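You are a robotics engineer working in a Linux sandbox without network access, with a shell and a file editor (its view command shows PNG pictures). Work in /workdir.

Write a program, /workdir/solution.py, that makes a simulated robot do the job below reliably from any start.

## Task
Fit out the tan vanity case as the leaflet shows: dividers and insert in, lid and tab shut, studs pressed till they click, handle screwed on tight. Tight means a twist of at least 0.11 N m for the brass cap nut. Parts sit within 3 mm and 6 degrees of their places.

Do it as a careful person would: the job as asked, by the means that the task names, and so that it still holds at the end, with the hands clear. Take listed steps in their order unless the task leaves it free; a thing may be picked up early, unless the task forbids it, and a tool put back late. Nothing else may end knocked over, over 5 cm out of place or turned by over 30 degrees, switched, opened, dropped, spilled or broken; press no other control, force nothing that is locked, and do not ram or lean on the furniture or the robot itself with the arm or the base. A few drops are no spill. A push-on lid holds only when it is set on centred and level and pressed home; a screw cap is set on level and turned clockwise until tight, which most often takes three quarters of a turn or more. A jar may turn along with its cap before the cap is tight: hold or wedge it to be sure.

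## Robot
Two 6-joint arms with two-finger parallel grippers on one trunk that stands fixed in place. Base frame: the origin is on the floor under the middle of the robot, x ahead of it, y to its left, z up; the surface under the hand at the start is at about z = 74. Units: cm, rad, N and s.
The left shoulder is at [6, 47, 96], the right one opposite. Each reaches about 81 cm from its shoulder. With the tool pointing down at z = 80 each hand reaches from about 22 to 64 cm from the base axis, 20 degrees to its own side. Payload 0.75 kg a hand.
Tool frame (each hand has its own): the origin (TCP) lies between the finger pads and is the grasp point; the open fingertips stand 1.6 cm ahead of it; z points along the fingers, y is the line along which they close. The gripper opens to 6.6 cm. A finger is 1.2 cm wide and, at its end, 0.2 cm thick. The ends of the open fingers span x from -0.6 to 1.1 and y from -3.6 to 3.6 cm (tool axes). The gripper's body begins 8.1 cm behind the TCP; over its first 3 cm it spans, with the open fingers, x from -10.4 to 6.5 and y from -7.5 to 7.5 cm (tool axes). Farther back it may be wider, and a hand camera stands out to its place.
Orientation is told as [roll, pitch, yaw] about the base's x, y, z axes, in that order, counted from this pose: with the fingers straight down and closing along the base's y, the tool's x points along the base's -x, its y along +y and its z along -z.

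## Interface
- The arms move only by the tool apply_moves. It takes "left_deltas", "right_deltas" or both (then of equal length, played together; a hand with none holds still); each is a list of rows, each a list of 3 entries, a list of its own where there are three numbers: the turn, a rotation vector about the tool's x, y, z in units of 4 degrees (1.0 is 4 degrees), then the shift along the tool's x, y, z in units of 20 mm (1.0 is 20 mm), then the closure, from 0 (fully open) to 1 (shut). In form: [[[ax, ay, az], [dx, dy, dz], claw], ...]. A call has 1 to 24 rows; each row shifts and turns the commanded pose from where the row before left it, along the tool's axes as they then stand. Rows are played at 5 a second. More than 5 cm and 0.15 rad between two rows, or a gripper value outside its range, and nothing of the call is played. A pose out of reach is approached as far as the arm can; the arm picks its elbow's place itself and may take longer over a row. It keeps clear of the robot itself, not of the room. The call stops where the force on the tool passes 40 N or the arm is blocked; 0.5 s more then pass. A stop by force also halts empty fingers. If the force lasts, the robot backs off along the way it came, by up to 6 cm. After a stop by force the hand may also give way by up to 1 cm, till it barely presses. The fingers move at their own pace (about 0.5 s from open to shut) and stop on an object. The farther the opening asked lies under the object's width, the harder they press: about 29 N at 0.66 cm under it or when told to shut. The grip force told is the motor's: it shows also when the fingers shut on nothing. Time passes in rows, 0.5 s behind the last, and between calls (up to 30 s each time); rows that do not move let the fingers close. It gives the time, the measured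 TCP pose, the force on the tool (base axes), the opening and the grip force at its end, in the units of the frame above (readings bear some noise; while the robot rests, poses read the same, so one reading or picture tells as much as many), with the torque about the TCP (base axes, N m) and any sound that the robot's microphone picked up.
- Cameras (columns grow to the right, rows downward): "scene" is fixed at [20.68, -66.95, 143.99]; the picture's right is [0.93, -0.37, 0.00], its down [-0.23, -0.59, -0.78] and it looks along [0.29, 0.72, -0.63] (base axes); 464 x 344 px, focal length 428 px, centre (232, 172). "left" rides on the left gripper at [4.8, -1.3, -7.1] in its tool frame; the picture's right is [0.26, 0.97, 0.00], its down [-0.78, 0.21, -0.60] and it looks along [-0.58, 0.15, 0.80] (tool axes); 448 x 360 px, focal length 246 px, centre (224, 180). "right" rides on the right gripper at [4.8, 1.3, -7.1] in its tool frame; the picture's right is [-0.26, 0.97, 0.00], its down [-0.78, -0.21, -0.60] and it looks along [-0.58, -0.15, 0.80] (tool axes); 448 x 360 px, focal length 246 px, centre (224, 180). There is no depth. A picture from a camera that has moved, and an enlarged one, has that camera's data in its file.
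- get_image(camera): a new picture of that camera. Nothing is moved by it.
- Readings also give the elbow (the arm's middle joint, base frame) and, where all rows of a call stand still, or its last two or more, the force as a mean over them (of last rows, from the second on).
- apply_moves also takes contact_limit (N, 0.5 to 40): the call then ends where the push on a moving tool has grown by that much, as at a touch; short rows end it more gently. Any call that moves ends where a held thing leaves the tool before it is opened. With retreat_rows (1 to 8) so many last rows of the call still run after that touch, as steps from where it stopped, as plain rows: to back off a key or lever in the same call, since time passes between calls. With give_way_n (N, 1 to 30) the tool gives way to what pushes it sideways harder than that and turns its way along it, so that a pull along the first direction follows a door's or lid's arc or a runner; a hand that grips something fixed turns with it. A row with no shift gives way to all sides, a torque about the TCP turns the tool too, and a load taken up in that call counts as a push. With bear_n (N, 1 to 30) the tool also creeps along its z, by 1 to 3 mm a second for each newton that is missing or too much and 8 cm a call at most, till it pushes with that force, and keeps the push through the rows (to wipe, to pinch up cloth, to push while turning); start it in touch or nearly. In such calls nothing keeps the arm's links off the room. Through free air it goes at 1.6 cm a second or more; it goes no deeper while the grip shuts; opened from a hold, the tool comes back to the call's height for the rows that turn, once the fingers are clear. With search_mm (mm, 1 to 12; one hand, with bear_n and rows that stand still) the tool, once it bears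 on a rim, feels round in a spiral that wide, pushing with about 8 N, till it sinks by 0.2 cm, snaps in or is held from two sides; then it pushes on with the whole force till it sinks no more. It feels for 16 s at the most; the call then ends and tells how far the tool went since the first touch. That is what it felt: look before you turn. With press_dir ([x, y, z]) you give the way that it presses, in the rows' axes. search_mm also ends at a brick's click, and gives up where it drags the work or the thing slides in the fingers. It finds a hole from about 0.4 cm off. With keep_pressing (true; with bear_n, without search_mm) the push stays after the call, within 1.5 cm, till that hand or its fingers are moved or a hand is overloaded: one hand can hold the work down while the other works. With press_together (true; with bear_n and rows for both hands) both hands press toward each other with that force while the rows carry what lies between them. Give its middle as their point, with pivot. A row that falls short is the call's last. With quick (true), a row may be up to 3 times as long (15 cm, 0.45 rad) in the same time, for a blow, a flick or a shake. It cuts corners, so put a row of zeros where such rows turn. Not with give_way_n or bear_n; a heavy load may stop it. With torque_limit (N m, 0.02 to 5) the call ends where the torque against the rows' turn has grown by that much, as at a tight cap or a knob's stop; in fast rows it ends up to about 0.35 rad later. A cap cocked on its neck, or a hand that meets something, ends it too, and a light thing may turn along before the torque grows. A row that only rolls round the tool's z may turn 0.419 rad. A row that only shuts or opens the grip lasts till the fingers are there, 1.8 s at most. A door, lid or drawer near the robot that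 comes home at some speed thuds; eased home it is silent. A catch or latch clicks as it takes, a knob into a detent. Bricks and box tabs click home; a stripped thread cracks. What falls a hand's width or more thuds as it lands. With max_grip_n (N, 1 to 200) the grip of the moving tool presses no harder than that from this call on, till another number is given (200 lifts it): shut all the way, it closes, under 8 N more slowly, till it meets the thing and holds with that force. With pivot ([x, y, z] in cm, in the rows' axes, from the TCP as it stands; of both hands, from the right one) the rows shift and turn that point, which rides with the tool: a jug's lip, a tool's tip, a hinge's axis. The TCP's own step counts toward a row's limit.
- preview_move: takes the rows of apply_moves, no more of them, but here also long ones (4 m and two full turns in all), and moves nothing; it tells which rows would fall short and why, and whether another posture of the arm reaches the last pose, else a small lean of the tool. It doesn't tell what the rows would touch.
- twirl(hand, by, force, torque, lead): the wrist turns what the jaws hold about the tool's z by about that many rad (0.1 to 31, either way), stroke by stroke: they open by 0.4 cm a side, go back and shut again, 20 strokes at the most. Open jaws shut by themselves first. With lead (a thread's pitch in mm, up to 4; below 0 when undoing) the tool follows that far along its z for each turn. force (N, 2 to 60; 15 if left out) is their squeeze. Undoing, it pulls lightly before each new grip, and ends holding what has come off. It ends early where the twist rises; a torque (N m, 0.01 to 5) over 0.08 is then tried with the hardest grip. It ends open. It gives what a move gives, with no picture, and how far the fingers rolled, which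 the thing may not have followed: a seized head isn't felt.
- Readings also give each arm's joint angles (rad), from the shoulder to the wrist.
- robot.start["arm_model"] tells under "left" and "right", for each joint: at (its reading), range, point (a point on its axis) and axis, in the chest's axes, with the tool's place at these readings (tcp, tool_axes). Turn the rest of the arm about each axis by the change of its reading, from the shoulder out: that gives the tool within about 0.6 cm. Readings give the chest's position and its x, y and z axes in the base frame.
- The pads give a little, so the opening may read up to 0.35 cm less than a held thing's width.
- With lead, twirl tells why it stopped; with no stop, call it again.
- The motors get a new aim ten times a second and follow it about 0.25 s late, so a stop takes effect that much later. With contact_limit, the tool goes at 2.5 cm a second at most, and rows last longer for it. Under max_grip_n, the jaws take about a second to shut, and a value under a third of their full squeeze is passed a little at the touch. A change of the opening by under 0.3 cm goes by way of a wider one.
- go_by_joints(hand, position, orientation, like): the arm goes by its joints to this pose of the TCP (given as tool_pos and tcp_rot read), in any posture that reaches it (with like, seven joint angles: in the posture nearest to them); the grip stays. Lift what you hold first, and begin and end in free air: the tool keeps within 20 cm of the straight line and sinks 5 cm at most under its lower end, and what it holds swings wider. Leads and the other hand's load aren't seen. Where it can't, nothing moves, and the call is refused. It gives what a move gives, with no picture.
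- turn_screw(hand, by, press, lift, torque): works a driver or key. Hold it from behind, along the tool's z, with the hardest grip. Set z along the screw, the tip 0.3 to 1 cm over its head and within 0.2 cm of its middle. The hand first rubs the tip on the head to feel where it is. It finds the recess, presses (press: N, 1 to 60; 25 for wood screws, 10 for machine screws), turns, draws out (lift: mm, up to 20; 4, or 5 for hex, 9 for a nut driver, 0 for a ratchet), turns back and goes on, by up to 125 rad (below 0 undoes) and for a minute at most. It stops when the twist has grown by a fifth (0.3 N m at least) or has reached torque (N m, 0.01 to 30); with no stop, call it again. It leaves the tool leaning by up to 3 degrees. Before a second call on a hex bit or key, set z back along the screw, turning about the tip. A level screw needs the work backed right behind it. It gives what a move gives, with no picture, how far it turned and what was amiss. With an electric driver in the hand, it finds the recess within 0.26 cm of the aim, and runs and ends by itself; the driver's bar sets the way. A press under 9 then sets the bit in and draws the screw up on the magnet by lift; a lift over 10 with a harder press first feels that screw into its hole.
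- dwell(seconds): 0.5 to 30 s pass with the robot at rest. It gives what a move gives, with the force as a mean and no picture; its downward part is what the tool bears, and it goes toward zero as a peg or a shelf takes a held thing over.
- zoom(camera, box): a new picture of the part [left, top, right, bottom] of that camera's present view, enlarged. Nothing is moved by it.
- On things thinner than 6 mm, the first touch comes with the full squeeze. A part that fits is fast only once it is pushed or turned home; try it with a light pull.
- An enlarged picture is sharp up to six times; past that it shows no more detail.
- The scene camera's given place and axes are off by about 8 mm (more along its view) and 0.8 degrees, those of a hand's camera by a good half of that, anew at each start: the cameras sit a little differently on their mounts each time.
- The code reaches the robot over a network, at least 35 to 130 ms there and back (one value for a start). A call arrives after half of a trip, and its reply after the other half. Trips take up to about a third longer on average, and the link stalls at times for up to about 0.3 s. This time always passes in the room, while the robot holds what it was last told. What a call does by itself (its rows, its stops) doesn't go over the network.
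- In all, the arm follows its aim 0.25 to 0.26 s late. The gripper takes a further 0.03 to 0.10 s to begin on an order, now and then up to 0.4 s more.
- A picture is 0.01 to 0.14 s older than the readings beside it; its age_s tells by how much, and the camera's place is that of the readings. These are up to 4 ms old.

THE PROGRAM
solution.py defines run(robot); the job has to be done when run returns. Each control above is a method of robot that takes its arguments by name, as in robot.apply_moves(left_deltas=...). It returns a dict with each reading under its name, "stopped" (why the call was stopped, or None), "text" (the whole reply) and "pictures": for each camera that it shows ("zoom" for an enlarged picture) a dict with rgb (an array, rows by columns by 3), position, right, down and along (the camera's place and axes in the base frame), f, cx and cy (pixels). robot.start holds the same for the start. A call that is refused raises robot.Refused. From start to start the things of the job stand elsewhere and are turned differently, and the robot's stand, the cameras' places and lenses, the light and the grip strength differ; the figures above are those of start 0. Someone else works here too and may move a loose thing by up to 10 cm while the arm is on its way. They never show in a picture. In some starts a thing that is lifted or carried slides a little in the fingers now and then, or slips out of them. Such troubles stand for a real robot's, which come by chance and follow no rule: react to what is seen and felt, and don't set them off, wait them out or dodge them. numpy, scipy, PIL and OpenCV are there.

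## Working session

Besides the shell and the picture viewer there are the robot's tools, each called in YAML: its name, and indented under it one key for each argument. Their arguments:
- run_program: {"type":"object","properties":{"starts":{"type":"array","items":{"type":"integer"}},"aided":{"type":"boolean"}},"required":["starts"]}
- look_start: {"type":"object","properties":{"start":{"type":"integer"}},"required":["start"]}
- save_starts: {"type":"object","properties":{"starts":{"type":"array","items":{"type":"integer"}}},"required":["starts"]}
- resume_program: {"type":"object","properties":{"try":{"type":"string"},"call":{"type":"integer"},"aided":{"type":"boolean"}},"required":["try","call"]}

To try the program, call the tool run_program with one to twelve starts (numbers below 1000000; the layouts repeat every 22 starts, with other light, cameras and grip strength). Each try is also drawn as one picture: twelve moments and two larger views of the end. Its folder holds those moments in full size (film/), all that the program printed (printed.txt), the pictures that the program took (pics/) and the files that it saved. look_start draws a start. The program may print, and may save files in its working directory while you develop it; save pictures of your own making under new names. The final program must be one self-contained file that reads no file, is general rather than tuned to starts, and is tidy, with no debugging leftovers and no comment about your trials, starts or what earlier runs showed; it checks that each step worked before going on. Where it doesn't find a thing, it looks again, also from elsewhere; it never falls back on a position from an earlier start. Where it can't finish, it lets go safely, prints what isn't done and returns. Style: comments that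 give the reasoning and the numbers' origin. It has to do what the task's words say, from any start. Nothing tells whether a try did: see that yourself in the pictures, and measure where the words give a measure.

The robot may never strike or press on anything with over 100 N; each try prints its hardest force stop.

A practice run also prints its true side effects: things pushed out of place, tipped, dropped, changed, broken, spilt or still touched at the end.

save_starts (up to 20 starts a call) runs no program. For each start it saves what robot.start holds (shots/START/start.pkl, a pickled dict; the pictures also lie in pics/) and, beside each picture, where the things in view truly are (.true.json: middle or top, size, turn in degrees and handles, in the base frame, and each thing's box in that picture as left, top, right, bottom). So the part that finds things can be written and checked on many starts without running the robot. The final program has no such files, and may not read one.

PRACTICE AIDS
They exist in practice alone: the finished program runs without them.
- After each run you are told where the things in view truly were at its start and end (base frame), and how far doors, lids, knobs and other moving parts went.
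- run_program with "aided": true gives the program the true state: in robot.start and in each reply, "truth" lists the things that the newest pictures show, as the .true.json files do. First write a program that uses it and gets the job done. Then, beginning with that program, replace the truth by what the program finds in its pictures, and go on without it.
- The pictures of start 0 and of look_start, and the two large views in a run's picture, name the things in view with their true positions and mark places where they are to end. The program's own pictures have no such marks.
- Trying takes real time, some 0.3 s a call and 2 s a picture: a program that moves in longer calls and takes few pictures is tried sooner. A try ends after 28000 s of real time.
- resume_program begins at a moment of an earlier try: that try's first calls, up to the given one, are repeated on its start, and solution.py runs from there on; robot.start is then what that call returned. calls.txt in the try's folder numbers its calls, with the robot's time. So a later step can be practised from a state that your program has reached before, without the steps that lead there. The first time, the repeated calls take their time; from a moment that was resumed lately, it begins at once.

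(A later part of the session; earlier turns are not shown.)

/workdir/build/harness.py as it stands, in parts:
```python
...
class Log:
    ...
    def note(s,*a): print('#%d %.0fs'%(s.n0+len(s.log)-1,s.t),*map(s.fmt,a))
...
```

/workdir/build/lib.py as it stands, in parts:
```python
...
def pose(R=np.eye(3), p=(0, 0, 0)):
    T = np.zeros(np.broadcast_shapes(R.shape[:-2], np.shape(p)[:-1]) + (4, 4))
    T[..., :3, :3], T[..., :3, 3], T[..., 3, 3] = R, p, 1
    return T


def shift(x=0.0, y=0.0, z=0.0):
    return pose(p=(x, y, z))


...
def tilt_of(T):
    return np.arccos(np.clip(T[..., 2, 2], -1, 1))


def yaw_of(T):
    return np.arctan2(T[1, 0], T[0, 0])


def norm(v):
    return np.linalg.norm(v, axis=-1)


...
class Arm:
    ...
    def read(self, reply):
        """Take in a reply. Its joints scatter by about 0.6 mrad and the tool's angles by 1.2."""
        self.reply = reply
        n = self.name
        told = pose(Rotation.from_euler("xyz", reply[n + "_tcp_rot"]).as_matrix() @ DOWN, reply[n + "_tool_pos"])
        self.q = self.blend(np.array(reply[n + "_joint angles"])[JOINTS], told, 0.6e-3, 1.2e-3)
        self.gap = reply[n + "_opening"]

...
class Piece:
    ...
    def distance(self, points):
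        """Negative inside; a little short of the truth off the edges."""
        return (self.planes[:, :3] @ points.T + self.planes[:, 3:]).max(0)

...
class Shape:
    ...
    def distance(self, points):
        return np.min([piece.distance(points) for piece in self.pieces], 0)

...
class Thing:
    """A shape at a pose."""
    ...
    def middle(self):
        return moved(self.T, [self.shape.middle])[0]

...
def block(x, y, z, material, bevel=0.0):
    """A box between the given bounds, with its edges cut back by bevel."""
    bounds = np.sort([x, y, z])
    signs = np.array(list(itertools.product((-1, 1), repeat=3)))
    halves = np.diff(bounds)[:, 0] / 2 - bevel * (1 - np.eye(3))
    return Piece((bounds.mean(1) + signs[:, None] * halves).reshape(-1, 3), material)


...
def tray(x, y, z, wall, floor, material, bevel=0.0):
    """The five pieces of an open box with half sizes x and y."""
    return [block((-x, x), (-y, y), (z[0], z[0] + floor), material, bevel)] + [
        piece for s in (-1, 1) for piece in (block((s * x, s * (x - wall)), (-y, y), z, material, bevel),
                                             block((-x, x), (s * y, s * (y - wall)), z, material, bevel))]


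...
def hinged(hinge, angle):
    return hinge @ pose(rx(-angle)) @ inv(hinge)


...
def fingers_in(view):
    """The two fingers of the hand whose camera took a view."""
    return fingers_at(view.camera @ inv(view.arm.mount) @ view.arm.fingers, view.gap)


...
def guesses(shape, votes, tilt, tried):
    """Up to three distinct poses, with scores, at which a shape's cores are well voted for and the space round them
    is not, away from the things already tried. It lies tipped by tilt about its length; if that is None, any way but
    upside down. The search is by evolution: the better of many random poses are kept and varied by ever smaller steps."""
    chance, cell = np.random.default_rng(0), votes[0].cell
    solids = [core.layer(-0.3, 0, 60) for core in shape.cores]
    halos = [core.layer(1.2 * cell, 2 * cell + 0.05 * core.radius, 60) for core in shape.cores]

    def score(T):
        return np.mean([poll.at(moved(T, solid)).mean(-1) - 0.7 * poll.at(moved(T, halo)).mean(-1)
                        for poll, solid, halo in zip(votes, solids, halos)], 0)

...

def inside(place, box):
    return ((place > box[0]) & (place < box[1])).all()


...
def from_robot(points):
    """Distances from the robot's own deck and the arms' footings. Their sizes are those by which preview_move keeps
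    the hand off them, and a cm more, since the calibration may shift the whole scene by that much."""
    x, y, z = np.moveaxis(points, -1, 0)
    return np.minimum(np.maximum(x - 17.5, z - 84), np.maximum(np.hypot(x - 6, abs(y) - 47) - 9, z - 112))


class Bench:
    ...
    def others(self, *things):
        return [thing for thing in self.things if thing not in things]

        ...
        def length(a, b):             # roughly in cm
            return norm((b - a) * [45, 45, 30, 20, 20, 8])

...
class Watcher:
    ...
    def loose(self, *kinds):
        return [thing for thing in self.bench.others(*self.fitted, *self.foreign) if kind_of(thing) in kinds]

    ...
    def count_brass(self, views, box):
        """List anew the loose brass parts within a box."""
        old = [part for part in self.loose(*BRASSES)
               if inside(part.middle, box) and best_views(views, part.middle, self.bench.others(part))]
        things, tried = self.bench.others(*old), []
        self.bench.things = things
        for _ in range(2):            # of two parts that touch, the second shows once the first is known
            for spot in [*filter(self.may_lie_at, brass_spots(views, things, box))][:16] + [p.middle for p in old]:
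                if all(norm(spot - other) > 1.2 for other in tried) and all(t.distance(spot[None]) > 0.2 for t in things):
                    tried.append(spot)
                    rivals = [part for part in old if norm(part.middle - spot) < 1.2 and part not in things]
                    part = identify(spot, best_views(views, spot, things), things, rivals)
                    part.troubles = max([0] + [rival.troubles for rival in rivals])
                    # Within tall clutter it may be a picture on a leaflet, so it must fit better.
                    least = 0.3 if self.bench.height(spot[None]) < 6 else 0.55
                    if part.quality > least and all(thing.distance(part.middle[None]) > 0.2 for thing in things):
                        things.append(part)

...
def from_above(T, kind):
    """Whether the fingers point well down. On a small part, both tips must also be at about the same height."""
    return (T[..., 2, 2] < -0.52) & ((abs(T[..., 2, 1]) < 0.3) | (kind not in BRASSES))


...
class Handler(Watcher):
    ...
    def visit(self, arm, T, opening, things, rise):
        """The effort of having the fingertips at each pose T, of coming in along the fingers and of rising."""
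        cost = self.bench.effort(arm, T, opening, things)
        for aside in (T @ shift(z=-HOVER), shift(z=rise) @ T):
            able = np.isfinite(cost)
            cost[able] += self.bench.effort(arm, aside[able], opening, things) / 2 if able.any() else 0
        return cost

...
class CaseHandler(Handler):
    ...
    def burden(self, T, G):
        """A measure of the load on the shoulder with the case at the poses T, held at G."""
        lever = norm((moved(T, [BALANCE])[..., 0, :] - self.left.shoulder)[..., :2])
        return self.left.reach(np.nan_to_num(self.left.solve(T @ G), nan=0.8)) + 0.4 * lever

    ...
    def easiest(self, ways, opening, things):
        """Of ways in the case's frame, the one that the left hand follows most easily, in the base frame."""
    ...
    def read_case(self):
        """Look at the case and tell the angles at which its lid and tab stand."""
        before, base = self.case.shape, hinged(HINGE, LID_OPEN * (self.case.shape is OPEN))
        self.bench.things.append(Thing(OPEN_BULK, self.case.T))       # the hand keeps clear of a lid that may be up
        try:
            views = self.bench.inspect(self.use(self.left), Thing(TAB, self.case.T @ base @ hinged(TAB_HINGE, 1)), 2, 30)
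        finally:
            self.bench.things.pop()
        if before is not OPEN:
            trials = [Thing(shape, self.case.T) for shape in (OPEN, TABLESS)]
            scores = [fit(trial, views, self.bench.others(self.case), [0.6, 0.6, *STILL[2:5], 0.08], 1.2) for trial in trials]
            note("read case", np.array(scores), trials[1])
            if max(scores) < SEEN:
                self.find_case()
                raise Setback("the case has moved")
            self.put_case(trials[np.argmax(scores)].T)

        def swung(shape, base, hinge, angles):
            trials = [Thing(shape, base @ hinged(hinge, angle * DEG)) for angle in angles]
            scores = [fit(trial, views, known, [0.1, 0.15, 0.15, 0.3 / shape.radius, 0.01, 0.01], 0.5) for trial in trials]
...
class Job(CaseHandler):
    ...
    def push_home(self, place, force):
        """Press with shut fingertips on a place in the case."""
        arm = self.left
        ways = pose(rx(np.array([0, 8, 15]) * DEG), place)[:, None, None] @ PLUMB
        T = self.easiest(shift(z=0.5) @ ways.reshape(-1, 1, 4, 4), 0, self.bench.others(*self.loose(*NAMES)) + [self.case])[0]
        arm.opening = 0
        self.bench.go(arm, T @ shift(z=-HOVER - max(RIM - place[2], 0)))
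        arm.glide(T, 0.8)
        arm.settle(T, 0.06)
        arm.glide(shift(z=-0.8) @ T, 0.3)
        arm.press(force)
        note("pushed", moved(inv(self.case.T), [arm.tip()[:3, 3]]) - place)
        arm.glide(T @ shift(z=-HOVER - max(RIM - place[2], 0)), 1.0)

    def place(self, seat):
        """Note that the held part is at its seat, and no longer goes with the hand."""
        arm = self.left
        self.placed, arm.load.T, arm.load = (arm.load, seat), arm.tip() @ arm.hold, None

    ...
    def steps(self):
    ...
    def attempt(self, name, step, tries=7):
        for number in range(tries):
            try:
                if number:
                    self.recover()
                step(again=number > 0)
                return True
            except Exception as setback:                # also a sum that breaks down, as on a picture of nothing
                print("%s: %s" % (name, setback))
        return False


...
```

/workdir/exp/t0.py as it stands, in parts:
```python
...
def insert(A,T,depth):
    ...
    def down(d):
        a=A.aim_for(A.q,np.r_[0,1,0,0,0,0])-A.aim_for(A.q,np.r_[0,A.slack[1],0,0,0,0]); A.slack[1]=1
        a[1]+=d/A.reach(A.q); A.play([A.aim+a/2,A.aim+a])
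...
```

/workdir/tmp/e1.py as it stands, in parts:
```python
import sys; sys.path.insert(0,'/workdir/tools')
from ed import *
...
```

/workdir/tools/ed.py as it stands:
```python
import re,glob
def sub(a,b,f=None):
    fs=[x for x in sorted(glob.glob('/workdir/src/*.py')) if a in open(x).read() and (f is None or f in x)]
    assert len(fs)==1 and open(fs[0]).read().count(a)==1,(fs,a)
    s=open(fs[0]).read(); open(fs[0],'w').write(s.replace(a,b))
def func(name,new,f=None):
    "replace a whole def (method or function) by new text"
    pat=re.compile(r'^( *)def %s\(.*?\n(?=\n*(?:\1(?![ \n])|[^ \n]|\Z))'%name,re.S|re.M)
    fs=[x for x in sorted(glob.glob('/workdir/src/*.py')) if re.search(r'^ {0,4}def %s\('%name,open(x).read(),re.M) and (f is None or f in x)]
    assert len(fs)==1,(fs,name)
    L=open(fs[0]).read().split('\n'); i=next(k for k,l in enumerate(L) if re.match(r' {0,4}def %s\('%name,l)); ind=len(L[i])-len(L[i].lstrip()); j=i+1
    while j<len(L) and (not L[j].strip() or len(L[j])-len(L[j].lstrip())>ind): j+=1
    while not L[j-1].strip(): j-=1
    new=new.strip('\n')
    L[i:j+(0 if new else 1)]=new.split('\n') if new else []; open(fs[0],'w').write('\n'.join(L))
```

```bash
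cd /workdir; python - <<'EOF'
import sys; sys.path.insert(0,'/workdir/tools')
from ed import *
sub('''as on a picture of nothing
''','''as on a picture of nothing
                note("EXC", __import__("traceback").format_exc()) if not isinstance(setback, Setback) else None
''')
EOF
awk 'length>120 && !/^ *note\(/ {print FILENAME":"FNR": "$0}' src/*.py; cat src/20_view.py src/30_calib.py src/50_fit.py
```

```text
src/45_kit.py:23: TRAY, ROLL = tray(8.3, 4.8, (0, 2.2), 0.4, 0.4, CREAM, 0.15), [block((-0.66, 0.66), (-4.45, 4.45), (0.3, 2.6), WINE, 0.15)]
src/55_find.py:52:     upside down. The search is by evolution: the better of many random poses are kept and varied by ever smaller steps."""
src/60_bench.py:94:         out = np.minimum(ndimage.map_coordinates(self.field, cells, order=1, mode="nearest"), from_robot(points)).clip(max=3)
src/60_bench.py:142:             for tree, rise in itertools.product(trees, (0.06, 0.13, 0.22, 0.33, 0.46) + (0, 0.1, 0.3) * 8 * (scatter > 0)):
src/60_bench.py:148:             pairs = [(a + b + length(out[-1], back[-1]), a + b, out, back) for a, out in trees[0] for b, back in trees[1]]
src/65_sight.py:127:                 if all(norm(spot - other) > 1.2 for other in tried) and all(t.distance(spot[None]) > 0.2 for t in things):
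src/70_hands.py:129:         rough = cost[keep, None] + np.where(from_above(T, part.shape), (tilt_of(T @ pose(DOWN)) / 0.4) ** 2, np.inf) + extra
src/70_hands.py:140:         gaps = np.minimum(opening + np.array([2.5, 1.2, 0]), WIDEST)  # wide fingers hide less, if there is room for them
src/75_case.py:109:         own += self.visit(arm, case.T @ G, 3.2, bench.things, 0) + np.maximum(self.burden(case.T, G) - MOST_BURDEN, 0) / 3
src/75_case.py:233:             views = self.bench.inspect(self.use(self.left), Thing(TAB, self.case.T @ base @ hinged(TAB_HINGE, 1)), 2, 30)
src/75_case.py:238:             scores = [fit(trial, views, self.bench.others(self.case), [0.6, 0.6, *STILL[2:5], 0.08], 1.2) for trial in trials]
src/75_case.py:247:             scores = [fit(trial, views, known, [0.1, 0.15, 0.15, 0.3 / shape.radius, 0.01, 0.01], 0.5) for trial in trials]
src/80_job.py:111:         T = self.easiest(shift(z=0.5) @ ways.reshape(-1, 1, 4, 4), 0, self.bench.others(*self.loose(*NAMES)) + [self.case])[0]
src/80_job.py:132:             fast = part.shape is not STUD or self.left.heard.rfind("snap") > self.left.heard.rfind("pop") or attempt == 3


# ---------------------------------------------------------------- pictures

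class View:
    """A picture from a hand's camera, with the arm's state as it was taken."""

    def __init__(self, arm, picture):
        self.arm, self.gap, self.rgb, self.f = arm, arm.gap, picture["rgb"], picture["f"]
        self.centre = np.array([picture["cx"], picture["cy"]]) - 0.5      # pixel 0 has its middle at 0
        self.size = np.array(self.rgb.shape[1::-1])
        # A picture tells the camera's axes to four decimals, finer than any other reading.
        self.q = arm.q = arm.blend(arm.q, told_camera(picture) @ inv(arm.told_mount), 5e-3, 0.2e-3)
        self.camera = arm.tcp(self.q) @ arm.mount

    def local(self, points):
        return (points - self.camera[:3, 3]) @ self.camera[:3, :3]

    def project(self, points):
        p = self.local(points)
        return p[..., :2] / np.maximum(p[..., 2:], 0.1) * self.f + self.centre

    def rays(self, pixels):
        slopes = (pixels - self.centre) / self.f
        return unit(np.concatenate([slopes, np.ones_like(slopes[..., :1])], -1) @ self.camera[:3, :3].T)

    def holds(self, pixels, border=3):
        return ((pixels > border) & (pixels < self.size - 1 - border)).all(-1)


def snap(arm, place=None, width=None):
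    """A view from a hand; if asked, enlarged so as to show width cm round a place."""
    if place is not None:
        lens = arm.robot.start["pictures"][arm.name]
        size = np.array(lens["rgb"].shape[1::-1])
        x, y, depth = moved(inv(arm.tcp(arm.q) @ arm.mount), [place])[0]
        span = size * max(lens["f"] * width / max(depth, 1) / size[0], 0.2)
        if span[0] < 0.9 * size[0]:
            corner = np.clip(lens["f"] * np.array([x, y]) / depth + (size - span) / 2, 0, size - span)
            box = np.r_[corner, corner + span].round().astype(int).tolist()
            return View(arm, arm.robot.zoom(camera=arm.name, box=box)["pictures"]["zoom"])
    return View(arm, arm.robot.get_image(camera=arm.name)["pictures"][arm.name])


def table_colour(views):
    """The colour of the lit table in one camera's views: the commonest tint where the table must be."""
    pixels = np.mgrid[0:views[0].size[0]:5, 0:views[0].size[1] // 3:5].reshape(2, -1).T      # clear of the fingers
    colours = []
    for view in views:
        rays, eye = view.rays(pixels), view.camera[:3, 3]
        ground = eye + rays * (TABLE - eye[2]) / rays[:, 2:]
        u, v = pixels[(abs(ground[:, 0] - 42) < 16) & (abs(ground[:, 1]) < 42)].T
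        colours.append(cv2.blur(view.rgb, (3, 3))[v, u] + 1.0)
    colours = np.vstack(colours)
    tint = np.diff(np.log(colours))
    trials = tint[norm(tint) < 0.45][::50]
    commonest = max(trials, key=lambda trial: (norm(tint[::5] - trial) < 0.05).sum())
    return np.percentile(colours[norm(tint - commonest) < 0.05], 60, axis=0).astype(np.float32)


# ---------------------------------------------------------------- calibration

def feature_tracks(views):
    """Spots of the room that three or more views show: a list of (view, pixel) sightings for each."""
    sift = cv2.SIFT_create(nfeatures=700, contrastThreshold=0.02, enable_precise_upscale=True)
    pixels, looks = [], []
    for view in views:
        # What is dark in nearly all pictures of a camera are its own fingers.
        own = [other.rgb.max(2) < 0.6 * other.arm.white.max() for other in views if other.arm is view.arm]
        free = ~ndimage.binary_dilation(np.mean(own, 0) > 0.85, iterations=6)
        spots, look = sift.detectAndCompute(cv2.cvtColor(view.rgb, cv2.COLOR_RGB2GRAY), free.astype(np.uint8))
        pixels.append(np.reshape([spot.pt for spot in spots], (-1, 2)))
        looks.append(np.sqrt(look / look.sum(1, keepdims=True)) if len(spots) > 12 else None)
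    parent = {}

    def root(sighting):
        while parent.setdefault(sighting, sighting) != sighting:
            sighting = parent[sighting]
        return sighting

    for i, j in itertools.combinations([k for k, look in enumerate(looks) if look is not None], 2):
        a, b = views[i], views[j]
        unlike = 1 - looks[i] @ looks[j].T
        best, two = unlike.argmin(1), np.partition(unlike, 1, axis=1)
        m = np.flatnonzero((two[:, 0] < 0.64 * two[:, 1]) & (unlike.argmin(0)[best] == np.arange(len(best))))
        # The two rays must nearly meet: within the 6 or 7 degrees that a camera may be off.
        skew = np.cross(a.rays(pixels[i][m]), b.rays(pixels[j][best[m]])) @ unit((b.camera - a.camera)[:3, 3])
        m = m[abs(skew) < 0.15]
        if len(m) < 12:
            continue
        _, agree = cv2.findEssentialMat((pixels[i][m] - a.centre) / a.f, (pixels[j][best[m]] - b.centre) / b.f,
                                        np.eye(3), cv2.RANSAC, 0.99, 1 / a.f, 150)
        if agree is not None and agree.sum() > 10:
            for k in m[agree[:, 0] > 0]:
                parent[root((i, k))] = root((j, best[k]))
    tracks = {}
    for i, k in list(parent):
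        tracks.setdefault(root((i, k)), []).append((i, pixels[i][k]))
    return [track for track in tracks.values() if len({i for i, _ in track}) == len(track) > 2]


def sums(index, values, count):
    total = np.zeros((count,) + values.shape[1:])
    np.add.at(total, index, values)
    return total


def calibrate(arms, views):
    """Bundle adjustment: find each arm's joint offsets, sag, footing and camera mount such that the rays to
    each tracked spot meet. Sets them, corrects the views, and returns the spots that are well fixed."""
    tracks = feature_tracks(views)
    if len(tracks) < 60:
        raise Setback("the pictures have too little in common to calibrate the arms")
    seen_in = np.array([i for track in tracks for i, _ in track])
    spot = np.array([k for k, track in enumerate(tracks) for _ in track])
    slopes = np.array([(pixel - views[i].centre) / views[i].f for track in tracks for i, pixel in track])
    # How far off each number may be: joints by degrees and the camera by 5 mm and half a degree, as the
    # task says; the footing and the sag take up what is left. Each single view may be off a little too.
    spread = np.r_[[0.05] * 6, [0.3] * 3, [0.008] * 3, [0.3] * 3, [0.003] * 3, [0.01] * 3]
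    spread = np.r_[np.tile(spread, len(arms)), np.tile([0.03] * 3 + [1e-3] * 3, len(views))]
    own = [[i for i, view in enumerate(views) if view.arm is arm] for arm in arms]
    joints = np.array([view.q for view in views])

    def cameras(x):
        C = twist(x[21 * len(arms):].reshape(-1, 6))
        for arm, index, y in zip(arms, own, x[:21 * len(arms)].reshape(-1, 21)):
            arm.offset, arm.mount, arm.sag = y[:6], arm.told_mount @ twist(y[6:12]), y[18:]
            arm.base = shift(*arm.shoulder) @ twist(y[12:18]) @ shift(*-arm.shoulder)
            C[index] = arm.tcp(joints[index]) @ arm.mount @ C[index]
        return C

    x, f = np.zeros(len(spread)), views[0].f
    C = cameras(x)[seen_in]
    rays = unit(np.einsum("nij,nj->ni", C[:, :3, :3], np.c_[slopes, np.ones(len(spot))]))
    across = np.eye(3) - rays[:, :, None] * rays[:, None]
    X = np.linalg.solve(sums(spot, across, len(tracks)) + 1e-9 * np.eye(3),
                        sums(spot, across @ C[:, :3, 3:], len(tracks)))[..., 0]
    for slack in (20, 20, 10, 5, 3, 2, 1, 1, 0.7, 0.7, 0.7):              # pixels that a sighting may be off
        D = inv(cameras(x)) @ np.array([cameras(x + step) for step in 1e-5 * np.eye(len(x))[:21 * len(arms)]])
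        G = np.concatenate([D[..., :3, 3], turn_vector(D[..., :3, :3])], -1).reshape(len(D), -1).T / 1e-5
        G = np.c_[G, np.eye(len(G))]                                      # the views' motion for each number
        C = cameras(x)[seen_in]
        Y = np.einsum("nji,nj->ni", C[:, :3, :3], X[spot] - C[:, :3, 3])
        ahead, depth = Y[:, 2] > 5, np.maximum(Y[:, 2:], 5)
        miss = f * (Y[:, :2] / depth - slopes)
        weight = np.sqrt(ahead / (1 + (norm(miss) / slack) ** 2))[:, None, None] / max(slack / 2, 0.4)
        lens = weight * f / depth[..., None] * (np.eye(3)[:2] - (Y[:, :2] / depth)[..., None] * UP)
        by_spot = lens @ np.swapaxes(C[:, :3, :3], 1, 2)
        by_view = np.concatenate([-lens, np.cross(lens, Y[:, None])], 2)
        spot_t, view_t, error = np.swapaxes(by_spot, 1, 2), np.swapaxes(by_view, 1, 2), weight * miss[..., None]
        # The spots are eliminated from the normal equations (Schur's complement).
        loose = inv(sums(spot, spot_t @ by_spot, len(X)) + 1e-3 * np.eye(3))
        W = np.zeros((len(X), len(views), 6, 3))
        W[spot, seen_in] = view_t @ by_spot
        W = W.reshape(len(X), -1, 3)
        pull = sums(spot, spot_t @ error, len(X))
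        S = linalg.block_diag(*sums(seen_in, view_t @ by_view, len(views))) - np.tensordot(W @ loose, W, [(0, 2)] * 2)
        g = sums(seen_in, view_t @ error, len(views)).ravel() - (W @ loose @ pull).sum(0)[:, 0]
        step = -np.linalg.solve(G.T @ S @ G + np.diag(spread ** -2), G.T @ g + x / spread ** 2)
        X, x = X - (loose @ (pull + (G @ step @ W)[..., None]))[..., 0], x + step
    for view, camera in zip(views, cameras(x)):
        view.camera = camera
    note("calibration", len(X), np.median(norm(miss)), x[:42].reshape(2, 21) * 1e3, x[42:].reshape(-1, 6).std(0) * 1e3, np.bincount(seen_in))
    if np.median(norm(miss)) > 1:
        raise Setback("the pictures don't agree on a calibration")
    return X[(sums(spot, 1.0 * (norm(miss) < 1), len(X)) > 2) & (np.trace(loose, axis1=1, axis2=2) < 0.5 ** 2)]


# ---------------------------------------------------------------- fitting shapes to pictures

# Hue (degrees), saturation and brightness of the materials once the table counts as white. Each is told
# by where its range begins to hold, holds fully, begins to fade and has faded.
ANY = (-999, -998, 998, 999)
PALETTE = [(TAN, (11, 15, 23.5, 26), (0.2, 0.33, 0.82, 0.95), ANY),
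           (CREAM, (27, 32, 41, 48), (0.1, 0.18, 0.47, 0.6), (0.2, 0.35, 9, 10)),
           (WINE, (-35, -18, 9, 17), (0.15, 0.28, 2, 3), ANY),
           (BRASS, (31, 34, 50, 62), (0.33, 0.5, 2, 3), ANY),
           (BRASS, (20, 25, 50, 62), (0.7, 0.8, 2, 3), ANY),        # where it mirrors wood or leather
           (WOOD, (23, 26, 31.5, 34), (0.25, 0.38, 0.68, 0.8), ANY),
           (DARK, ANY, (-2, -1, 0.3, 0.5), (-2, -1, 0.3, 0.45)),
           (GREY, ANY, (-2, -1, 0.1, 0.18), (0.3, 0.42, 9, 10))]
HSV_STEPS = [(np.arange(256) * 1.5 + 180) % 360 - 180, np.arange(256) / 255, np.arange(256) / 128]
LIKENESS = np.float32([[np.interp(steps, ranges[k], (0, 1, 1, 0)) for _, *ranges in PALETTE]
                       for k, steps in enumerate(HSV_STEPS)])


def materials(colours):
    """How much each colour of a white-balanced picture looks like each material, from 0 to 1."""
    hsv = cv2.split(cv2.convertScaleAbs(cv2.cvtColor(colours, cv2.COLOR_RGB2HSV) * np.float32([1 / 1.5, 255, 128])))
    out = np.zeros((GREY + 1,) + colours.shape[:2], np.float32)
    for k, (material, *_) in enumerate(PALETTE):
        hue, saturation, value = [cv2.LUT(channel, table) for channel, table in zip(hsv, LIKENESS[:, k])]
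        out[material] = np.maximum(out[material], hue * saturation * value)
    return np.moveaxis(out, 0, 2)


def outline(thing, view, others, most=260):
    """The points of a thing's outlines and lines that a view should show: where they are in the thing,
    their pixels, their outward normals in the picture, and the materials inside and outside."""
    edges, inside, eye = thing.shape.edges, thing.shape.kinds, view.camera[:3, 3]
    points = moved(thing.T, edges[:, 0])
    along, first, second = np.swapaxes(edges[:, 1:] @ thing.T[:3, :3].T, 0, 1)
    sight = points - eye
    rim = (first * sight).sum(1) * (second * sight).sum(1) < 0        # one face toward the eye, one away
    index = np.flatnonzero((rim | (inside < 0)) & view.holds(view.project(points)) & (view.local(points)[:, 2] > 3))
    index = index[np.linspace(0, len(index) - 1, min(len(index), 2 * most)).astype(int)]
    pixels, far, inside = view.project(points[index]), norm(sight[index]), inside[index]
    out = np.cross(along[index], sight[index])
    out *= np.where((out * (first + second)[index]).sum(1) < 0, -1, 1)[:, None]
    normals = unit((out @ view.camera[:3, :3])[:, :2])
    probes = pixels + np.multiply.outer([-1.5, -0.2, 0.4, 2.5], normals)
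    depth, material, number = [a.reshape(4, -1) for a in cast(eye, view.rays(probes).reshape(-1, 3), [thing] + others)]
    inside = np.where((inside == BRASS) & (material == BRASS).all(0) & (depth[3] > far + 0.15), CREASE, inside)
    shows = (number[:2] == 0).all(0) & np.where(
        inside < 0, depth[1] > far - 0.1,
        (material[:2] == inside).all(0) & (material[2:] != inside).all(0) & (depth[2:] > far - 0.5).all(0))
    return edges[index[shows], 0], pixels[shows], normals[shows], inside[shows], material[3, shows]


class Scan:
    """Short lines across a thing's expected edges in one view, and how edge-like each place on them is."""
    HALF = 10

    def __init__(self, thing, view, others, reach):
        self.points, pixels, self.normals, inside, outside = outline(thing, view, others)
        if len(pixels) < 4:
            return
        local = view.local(moved(thing.T, self.points))
        self.scale = view.f / np.median(local[:, 2])                 # pixels to the cm
        # In an enlarged picture, blur and grain spread an edge over some pixels. So the steps there span half a mm,
        # unless the thing is too small for that.
        finest = np.clip(0.05 * min(thing.shape.radius, 1) * self.scale, 0.8, 2.5)
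        self.step = max(reach * self.scale / self.HALF, finest)
        places = pixels[:, None] + self.normals[:, None] * self.step * np.arange(-self.HALF - 3, self.HALF + 4)[:, None]
        aside = self.normals[:, None] @ [[0, 1], [-1, 0]]
        picture = view.rgb / view.arm.white
        colours = sum(cv2.remap(picture, (places + s * aside).astype(np.float32), None, cv2.INTER_LINEAR,
                                borderMode=cv2.BORDER_REPLICATE) for s in (-1, 0, 1)) / 3

        def at(values, offset):
            return values[:, 3 + offset:values.shape[1] - 3 + offset]

        like, rows = materials(colours), np.arange(len(pixels))
        own, beyond = like[rows, :, inside], like[rows, :, outside]
        beyond = np.where(outside[:, None] < 0, 1 - own, np.maximum(beyond, 0.5 * (1 - own)))
        fitting = np.maximum(at(own, -1), at(own, -2)) * np.maximum(at(beyond, 2), at(beyond, 3))
        fitting[inside < 0] = 0.7
        change = norm(at(colours, 1) - at(colours, -1))
        # A seam is a pale thread: it stands out most in blue.
        blue, wide = ndimage.uniform_filter1d(colours[..., 2], 3), 2 + (0.1 * self.scale > 2.5 * self.step)
        thread = 3 * (at(blue, 0) - np.maximum(at(blue, wide), at(blue, -wide)))
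        change[inside == SEAM] = np.maximum(thread, 0)[inside == SEAM]
        contrast = (change / (at(colours, 0).mean(2) + 0.15)) ** 2
        self.score = contrast / (contrast + 0.15 ** 2) * (0.1 + 0.9 * fitting)
        before, after = np.roll(change, 1, 1), np.roll(change, -1, 1)
        self.peaks = np.where((change >= before) & (change > after), self.score, 0)
        self.peaks[:, [0, -1]] = 0
        between = np.clip((after - before) / (2 * np.maximum(2 * change - before - after, 1e-6)), -0.5, 0.5)
        self.places = np.arange(-self.HALF, self.HALF + 1) + between
        # How many steps each point moves along its line as the thing shifts or turns about its middle.
        pull = np.c_[self.normals, -(self.normals * local[:, :2]).sum(1) / local[:, 2]] * view.f / local[:, 2:]
        pull = pull @ view.camera[:3, :3].T @ thing.T[:3, :3] / self.step
        self.motion = np.c_[pull, np.cross(self.points - thing.shape.middle, pull)]


def fit(thing, views, others, spread, reach=0.5, hands=True):
    """Move a thing till its edges lie on those in the views. spread is how far it may be off, as three
    shifts and three turns along its own axes; reach how far to look for the edges. Returns the share of
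    its edges that were found, from 0 to 1."""
    middle, spread, total = shift(*thing.shape.middle), np.array(spread, float), np.zeros(6)
    chance = np.random.default_rng(0).normal(size=(400, 6)) * np.linspace(0, 1.2, 400)[:, None]
    others = [other for other in others if other is not thing]
    for stage, span in enumerate([reach, reach / 2, min(reach / 4, 0.15), 0.08]):
        scans = [Scan(thing, view, others + fingers_in(view) * hands, span) for view in views]
        scans = [scan for scan in scans if len(scan.points) > 3]
        if not scans:
            return 0.0
        # Each view may also be shifted a little as a whole: the calibration is good to about 0.3 mm.
        J = np.c_[np.vstack([scan.motion for scan in scans]),
                  linalg.block_diag(*[scan.normals * scan.scale / scan.step for scan in scans])]
        firmness = np.r_[spread, [0.03] * 2 * len(scans)] ** -2
        places, peaks = np.vstack([scan.places for scan in scans]), np.vstack([scan.peaks for scan in scans])
        # The shapes are good to about 0.25 mm and an edge is found to half a step.
        error = np.concatenate([np.full(len(s.points), np.hypot(0.5, 0.025 * s.scale / s.step)) for s in scans])
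        x, rows = np.zeros(J.shape[1]), np.arange(len(J))
        if stage == 0:                # many poses are tried first, so as not to settle on a neighbouring edge
            trials = chance * np.minimum(spread, np.repeat([reach, reach / thing.shape.radius], 3) / 1.5)
            score = ndimage.gaussian_filter1d(np.pad(np.vstack([s.score for s in scans]), [(0, 0), (3, 3)]), 1.2)
            lands = np.clip(np.rint(J[:, :6] @ trials.T) + Scan.HALF + 3, 0, score.shape[1] - 1).astype(int)
            x[:6] = trials[score[rows[:, None], lands].sum(0).argmax()]
        for leeway in (4, 3, 2.2, 1.8, 1.5, 1.5):
            miss = places - (J @ x)[:, None]
            match = peaks * np.exp(-0.5 * (miss / (leeway * error[:, None])) ** 2)
            best = match.argmax(1)
            miss, match = miss[rows, best], match[rows, best]
            weight = match / (2 * error) ** 2             # neighbouring points err alike, so each counts less
            H = J.T @ (J * weight[:, None]) + np.diag(firmness)
            x += np.linalg.solve(H, J.T @ (weight * miss) - firmness * np.r_[total + x[:6], x[6:]])
        thing.T, total = thing.T @ middle @ twist(x[:6]) @ inv(middle), total + x[:6]
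    return match.sum() / (len(match) + 3)
```

```bash
cd /workdir; cat > tmp/e2.py <<'EOF'
import sys; sys.path.insert(0,'/workdir/tools')
from ed import *
sub("TRAY, ROLL = tray(8.3, 4.8, (0, 2.2), 0.4, 0.4, CREAM, 0.15), [block(","TRAY = tray(8.3, 4.8, (0, 2.2), 0.4, 0.4, CREAM, 0.15)\nROLL = [block(")
sub('''    """Up to three distinct poses, with scores, at which a shape's cores are well voted for and the space round them
    is not, away from the things already tried. It lies tipped by tilt about its length; if that is None, any way but
    upside down. The search is by evolution: the better of many random poses are kept and varied by ever smaller steps."""''',
'''    """Up to three distinct poses, with scores, at which a shape's cores are well voted for and the space round
    them is not, away from the things already tried. It lies tipped by tilt about its length; if that is None, any
    way but upside down. The better of many random poses are kept and varied by ever smaller steps."""''')
sub('''        out = np.minimum(ndimage.map_coordinates(self.field, cells, order=1, mode="nearest"), from_robot(points)).clip(max=3)
''','''        out = ndimage.map_coordinates(self.field, cells, order=1, mode="nearest")
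        out = np.minimum(out, from_robot(points)).clip(max=3)
''')
sub('''            for tree, rise in itertools.product(trees, (0.06, 0.13, 0.22, 0.33, 0.46) + (0, 0.1, 0.3) * 8 * (scatter > 0)):
''','''            rises = (0.06, 0.13, 0.22, 0.33, 0.46) + (0, 0.1, 0.3) * 8 * (scatter > 0)
            for tree, rise in itertools.product(trees, rises):
''')
sub('''            pairs = [(a + b + length(out[-1], back[-1]), a + b, out, back) for a, out in trees[0] for b, back in trees[1]]
''','''            pairs = [(a + b + length(out[-1], back[-1]), a + b, out, back)
                     for a, out in trees[0] for b, back in trees[1]]
''')
sub('''                if all(norm(spot - other) > 1.2 for other in tried) and all(t.distance(spot[None]) > 0.2 for t in things):
''','''                if all(norm(spot - other) > 1.2 for other in tried) and vacant(spot, things):
''')
sub('''                    if part.quality > least and all(thing.distance(part.middle[None]) > 0.2 for thing in things):
''','''                    if part.quality > least and vacant(part.middle, things):
''')
sub('''def inside(place, box):''','''def vacant(place, things):
    return all(thing.distance(place[None]) > 0.2 for thing in things)


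def inside(place, box):''')
sub('''        rough = cost[keep, None] + np.where(from_above(T, part.shape), (tilt_of(T @ pose(DOWN)) / 0.4) ** 2, np.inf) + extra
''','''        rough = cost[keep, None] + np.where(from_above(T, part.shape), (slant_of(T) / 0.4) ** 2, np.inf) + extra
''')
sub('''        gaps = np.minimum(opening + np.array([2.5, 1.2, 0]), WIDEST)  # wide fingers hide less, if there is room for them
''','''        gaps = np.minimum(opening + np.array([2.5, 1.2, 0]), WIDEST)  # given room, wide fingers hide less
''')
sub('''        own += self.visit(arm, case.T @ G, 3.2, bench.things, 0) + np.maximum(self.burden(case.T, G) - MOST_BURDEN, 0) / 3
''','''        own += self.visit(arm, case.T @ G, 3.2, bench.things, 0)
        own += np.maximum(self.burden(case.T, G) - MOST_BURDEN, 0) / 3
''')
sub('''        before, base = self.case.shape, hinged(HINGE, LID_OPEN * (self.case.shape is OPEN))
''','''        before, base = self.case.shape, self.case.T @ hinged(HINGE, LID_OPEN * (self.case.shape is OPEN))
''')
sub("Thing(TAB, self.case.T @ base @ hinged(TAB_HINGE, 1))","Thing(TAB, base @ hinged(TAB_HINGE, 1))")
sub('''            trials = [Thing(shape, self.case.T) for shape in (OPEN, TABLESS)]
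            scores = [fit(trial, views, self.bench.others(self.case), [0.6, 0.6, *STILL[2:5], 0.08], 1.2) for trial in trials]
''','''            trials, others = [Thing(shape, self.case.T) for shape in (OPEN, TABLESS)], self.bench.others(self.case)
            scores = [fit(trial, views, others, [0.6, 0.6, *STILL[2:5], 0.08], 1.2) for trial in trials]
''')
sub('''            scores = [fit(trial, views, known, [0.1, 0.15, 0.15, 0.3 / shape.radius, 0.01, 0.01], 0.5) for trial in trials]
''','''            spread = [0.1, 0.15, 0.15, 0.3 / shape.radius, 0.01, 0.01]
            scores = [fit(trial, views, known, spread, 0.5) for trial in trials]
''')
sub('''        ways = pose(rx(np.array([0, 8, 15]) * DEG), place)[:, None, None] @ PLUMB
        T = self.easiest(shift(z=0.5) @ ways.reshape(-1, 1, 4, 4), 0, self.bench.others(*self.loose(*NAMES)) + [self.case])[0]
''','''        ways = pose(rx(np.array([0, 8, 15]) * DEG), place + 0.5 * UP)[:, None, None] @ PLUMB
        T = self.easiest(ways.reshape(-1, 1, 4, 4), 0, self.bench.others(*self.loose(*GRIPS)))[0]
''')
sub('''            fast = part.shape is not STUD or self.left.heard.rfind("snap") > self.left.heard.rfind("pop") or attempt == 3
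''','''            snapped = self.left.heard.rfind("snap") > self.left.heard.rfind("pop")
            fast = part.shape is not STUD or snapped or attempt == 3
''')
sub('''def yaw_of(T):''','''def slant_of(T):
    """How far the fingers of a hand at T are from pointing straight down."""
    return np.pi - tilt_of(T)


def yaw_of(T):''')
import glob,re
for f in glob.glob('/workdir/src/*.py'):
    s=open(f).read(); s2=re.sub(r'tilt_of\(([^()]*?) @ pose\(DOWN\)\)',r'slant_of(\1)',s)
    if s2!=s: open(f,'w').write(s2)
sub("def fit(thing, views, others, spread, reach=0.5, hands=True):","def fit(thing, views, others, spread, reach):")
sub("others + fingers_in(view) * hands, span)","others + fingers_in(view), span)")
EOF
grep -n "hands=\|, False)" src/*.py; python tmp/e2.py; grep -n "pose(DOWN)" src/*.py; grep -n " fit(" src/*.py | cut -c1-170; (time tools/fk 80 88 81 83 84 85) 2>&1 | tail; tools/final
```

```text
src/50_fit.py:100:def fit(thing, views, others, spread, reach=0.5, hands=True):
src/80_job.py:252:        arm.settle(self.nut_grip(axis, yaw_of(arm.tip() @ pose(DOWN))), 0.07, 4)
src/50_fit.py:100:def fit(thing, views, others, spread, reach):
src/55_find.py:104:        thing.quality = fit(thing, shown, known, [reach] * 3 + [lean, lean, 0.15], reach)
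src/55_find.py:138:        part.quality = fit(part, views[:4], known, [0.4 * shape.radius] * 3 + [lean, lean, 0.01], 0.7 * shape.radius)
src/55_find.py:143:        part.quality = fit(part, views, known, [0.2] * 3 + [0.03 if upright else 0.15] * 2 + [0.01], 0.3)
src/55_find.py:151:            pin = fit(Thing(PIN, part.T), views, known + [Thing(HEAD, part.T)], [0.04] * 6, 0.12)
src/65_sight.py:146:        quality = fit(self.case, views, self.bench.things, spread, reach)
src/65_sight.py:188:        part.quality = fit(part, views, others, [0.3, 0.3, 0.2, lean, lean, 0.05], 0.6)
src/70_hands.py:145:        quality = fit(part, [view], self.bench.things, [0.15, 0.15, 0.05, 0.01, 0.01, 0.01], 0.4)
src/70_hands.py:191:            quality = fit(part, [view], self.bench.things, spread, 0.25 + slide)
src/80_job.py:95:            trial.quality = fit(trial, views, self.bench.others(part), [0.15, 0.15, 0.4, 0.04, seesaw, 0.02], 0.5)
047_start80 stan l3 divi 2 divi 2 inse 0 lid tab stud 0 stud 1 stud 2 stud inf r2 0 coll 1 coll 4 hand 0 cap  0 cap  inf l4 0 | 1016 s, cpu 27
047_start81 stan divi 2 divi 4 inse 1 lid tab stud 0 stud 1 stud inf r1 0 stud 0 coll 0 coll 3 hand 0 cap  0 cap  inf l7 0 | 944 s, cpu 20
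047_start84 stan l2 divi 2 divi 2 inse 0 lid tab stud 0 stud 0 stud 2 stud 0 coll 1 coll 7 r3 1 hand 0 cap  0 cap  inf l5 0 | 1005 s, cpu 30
047_start88 stan l1 divi 2 divi 2 inse 0 lid tab stud 2 stud inf r1 0 stud inf r2 0 stud inf r1 0 coll 1 coll inf r1 1 hand 1 cap  inf r1 0 cap  inf r2 0 | 1177 s, cpu 32
047_start83 stan divi 2 divi 2 inse 0 lid tab stud 0 stud 2 stud inf r1 0 stud inf r1 0 coll inf r1 1 coll inf r6 1 hand 0 cap  0 cap  inf r2 0 | 1074 s, cpu 22
047_start85 stan l2 divi 2 divi 2 inse 0 lid tab stud 0 stud 2 stud 5 stud inf r1 0 coll 1 coll inf r1 1 hand 0 cap  0 cap  inf r1 0 | 981 s, cpu 32

real	1m26.675s
user	2m37.519s
sys	0m4.954s
2545 solution.py
0
```

```bash
cd /workdir; tools/dev "tries=7,go_on=False"; cat tools/sum
```

```text
/workdir/frozen/143709
#!/bin/bash
# tools/sum NNN : setbacks and ends of all tries of a run
for d in $(ls -dv /workdir/runs/$1_*); do echo "-- $(basename $d) $(tail -1 $d/out.txt) pecks $(grep -c ' peck' $d/out.txt) relays $(grep -c ' relay' $d/out.txt)"; awk '/^#/{n=$1} !/^#/||/FAILED|stopped/{print n,$0}' $d/out.txt | sed 's/  */ /g; s/ (the readings.*//' | cut -c1-150; done
```

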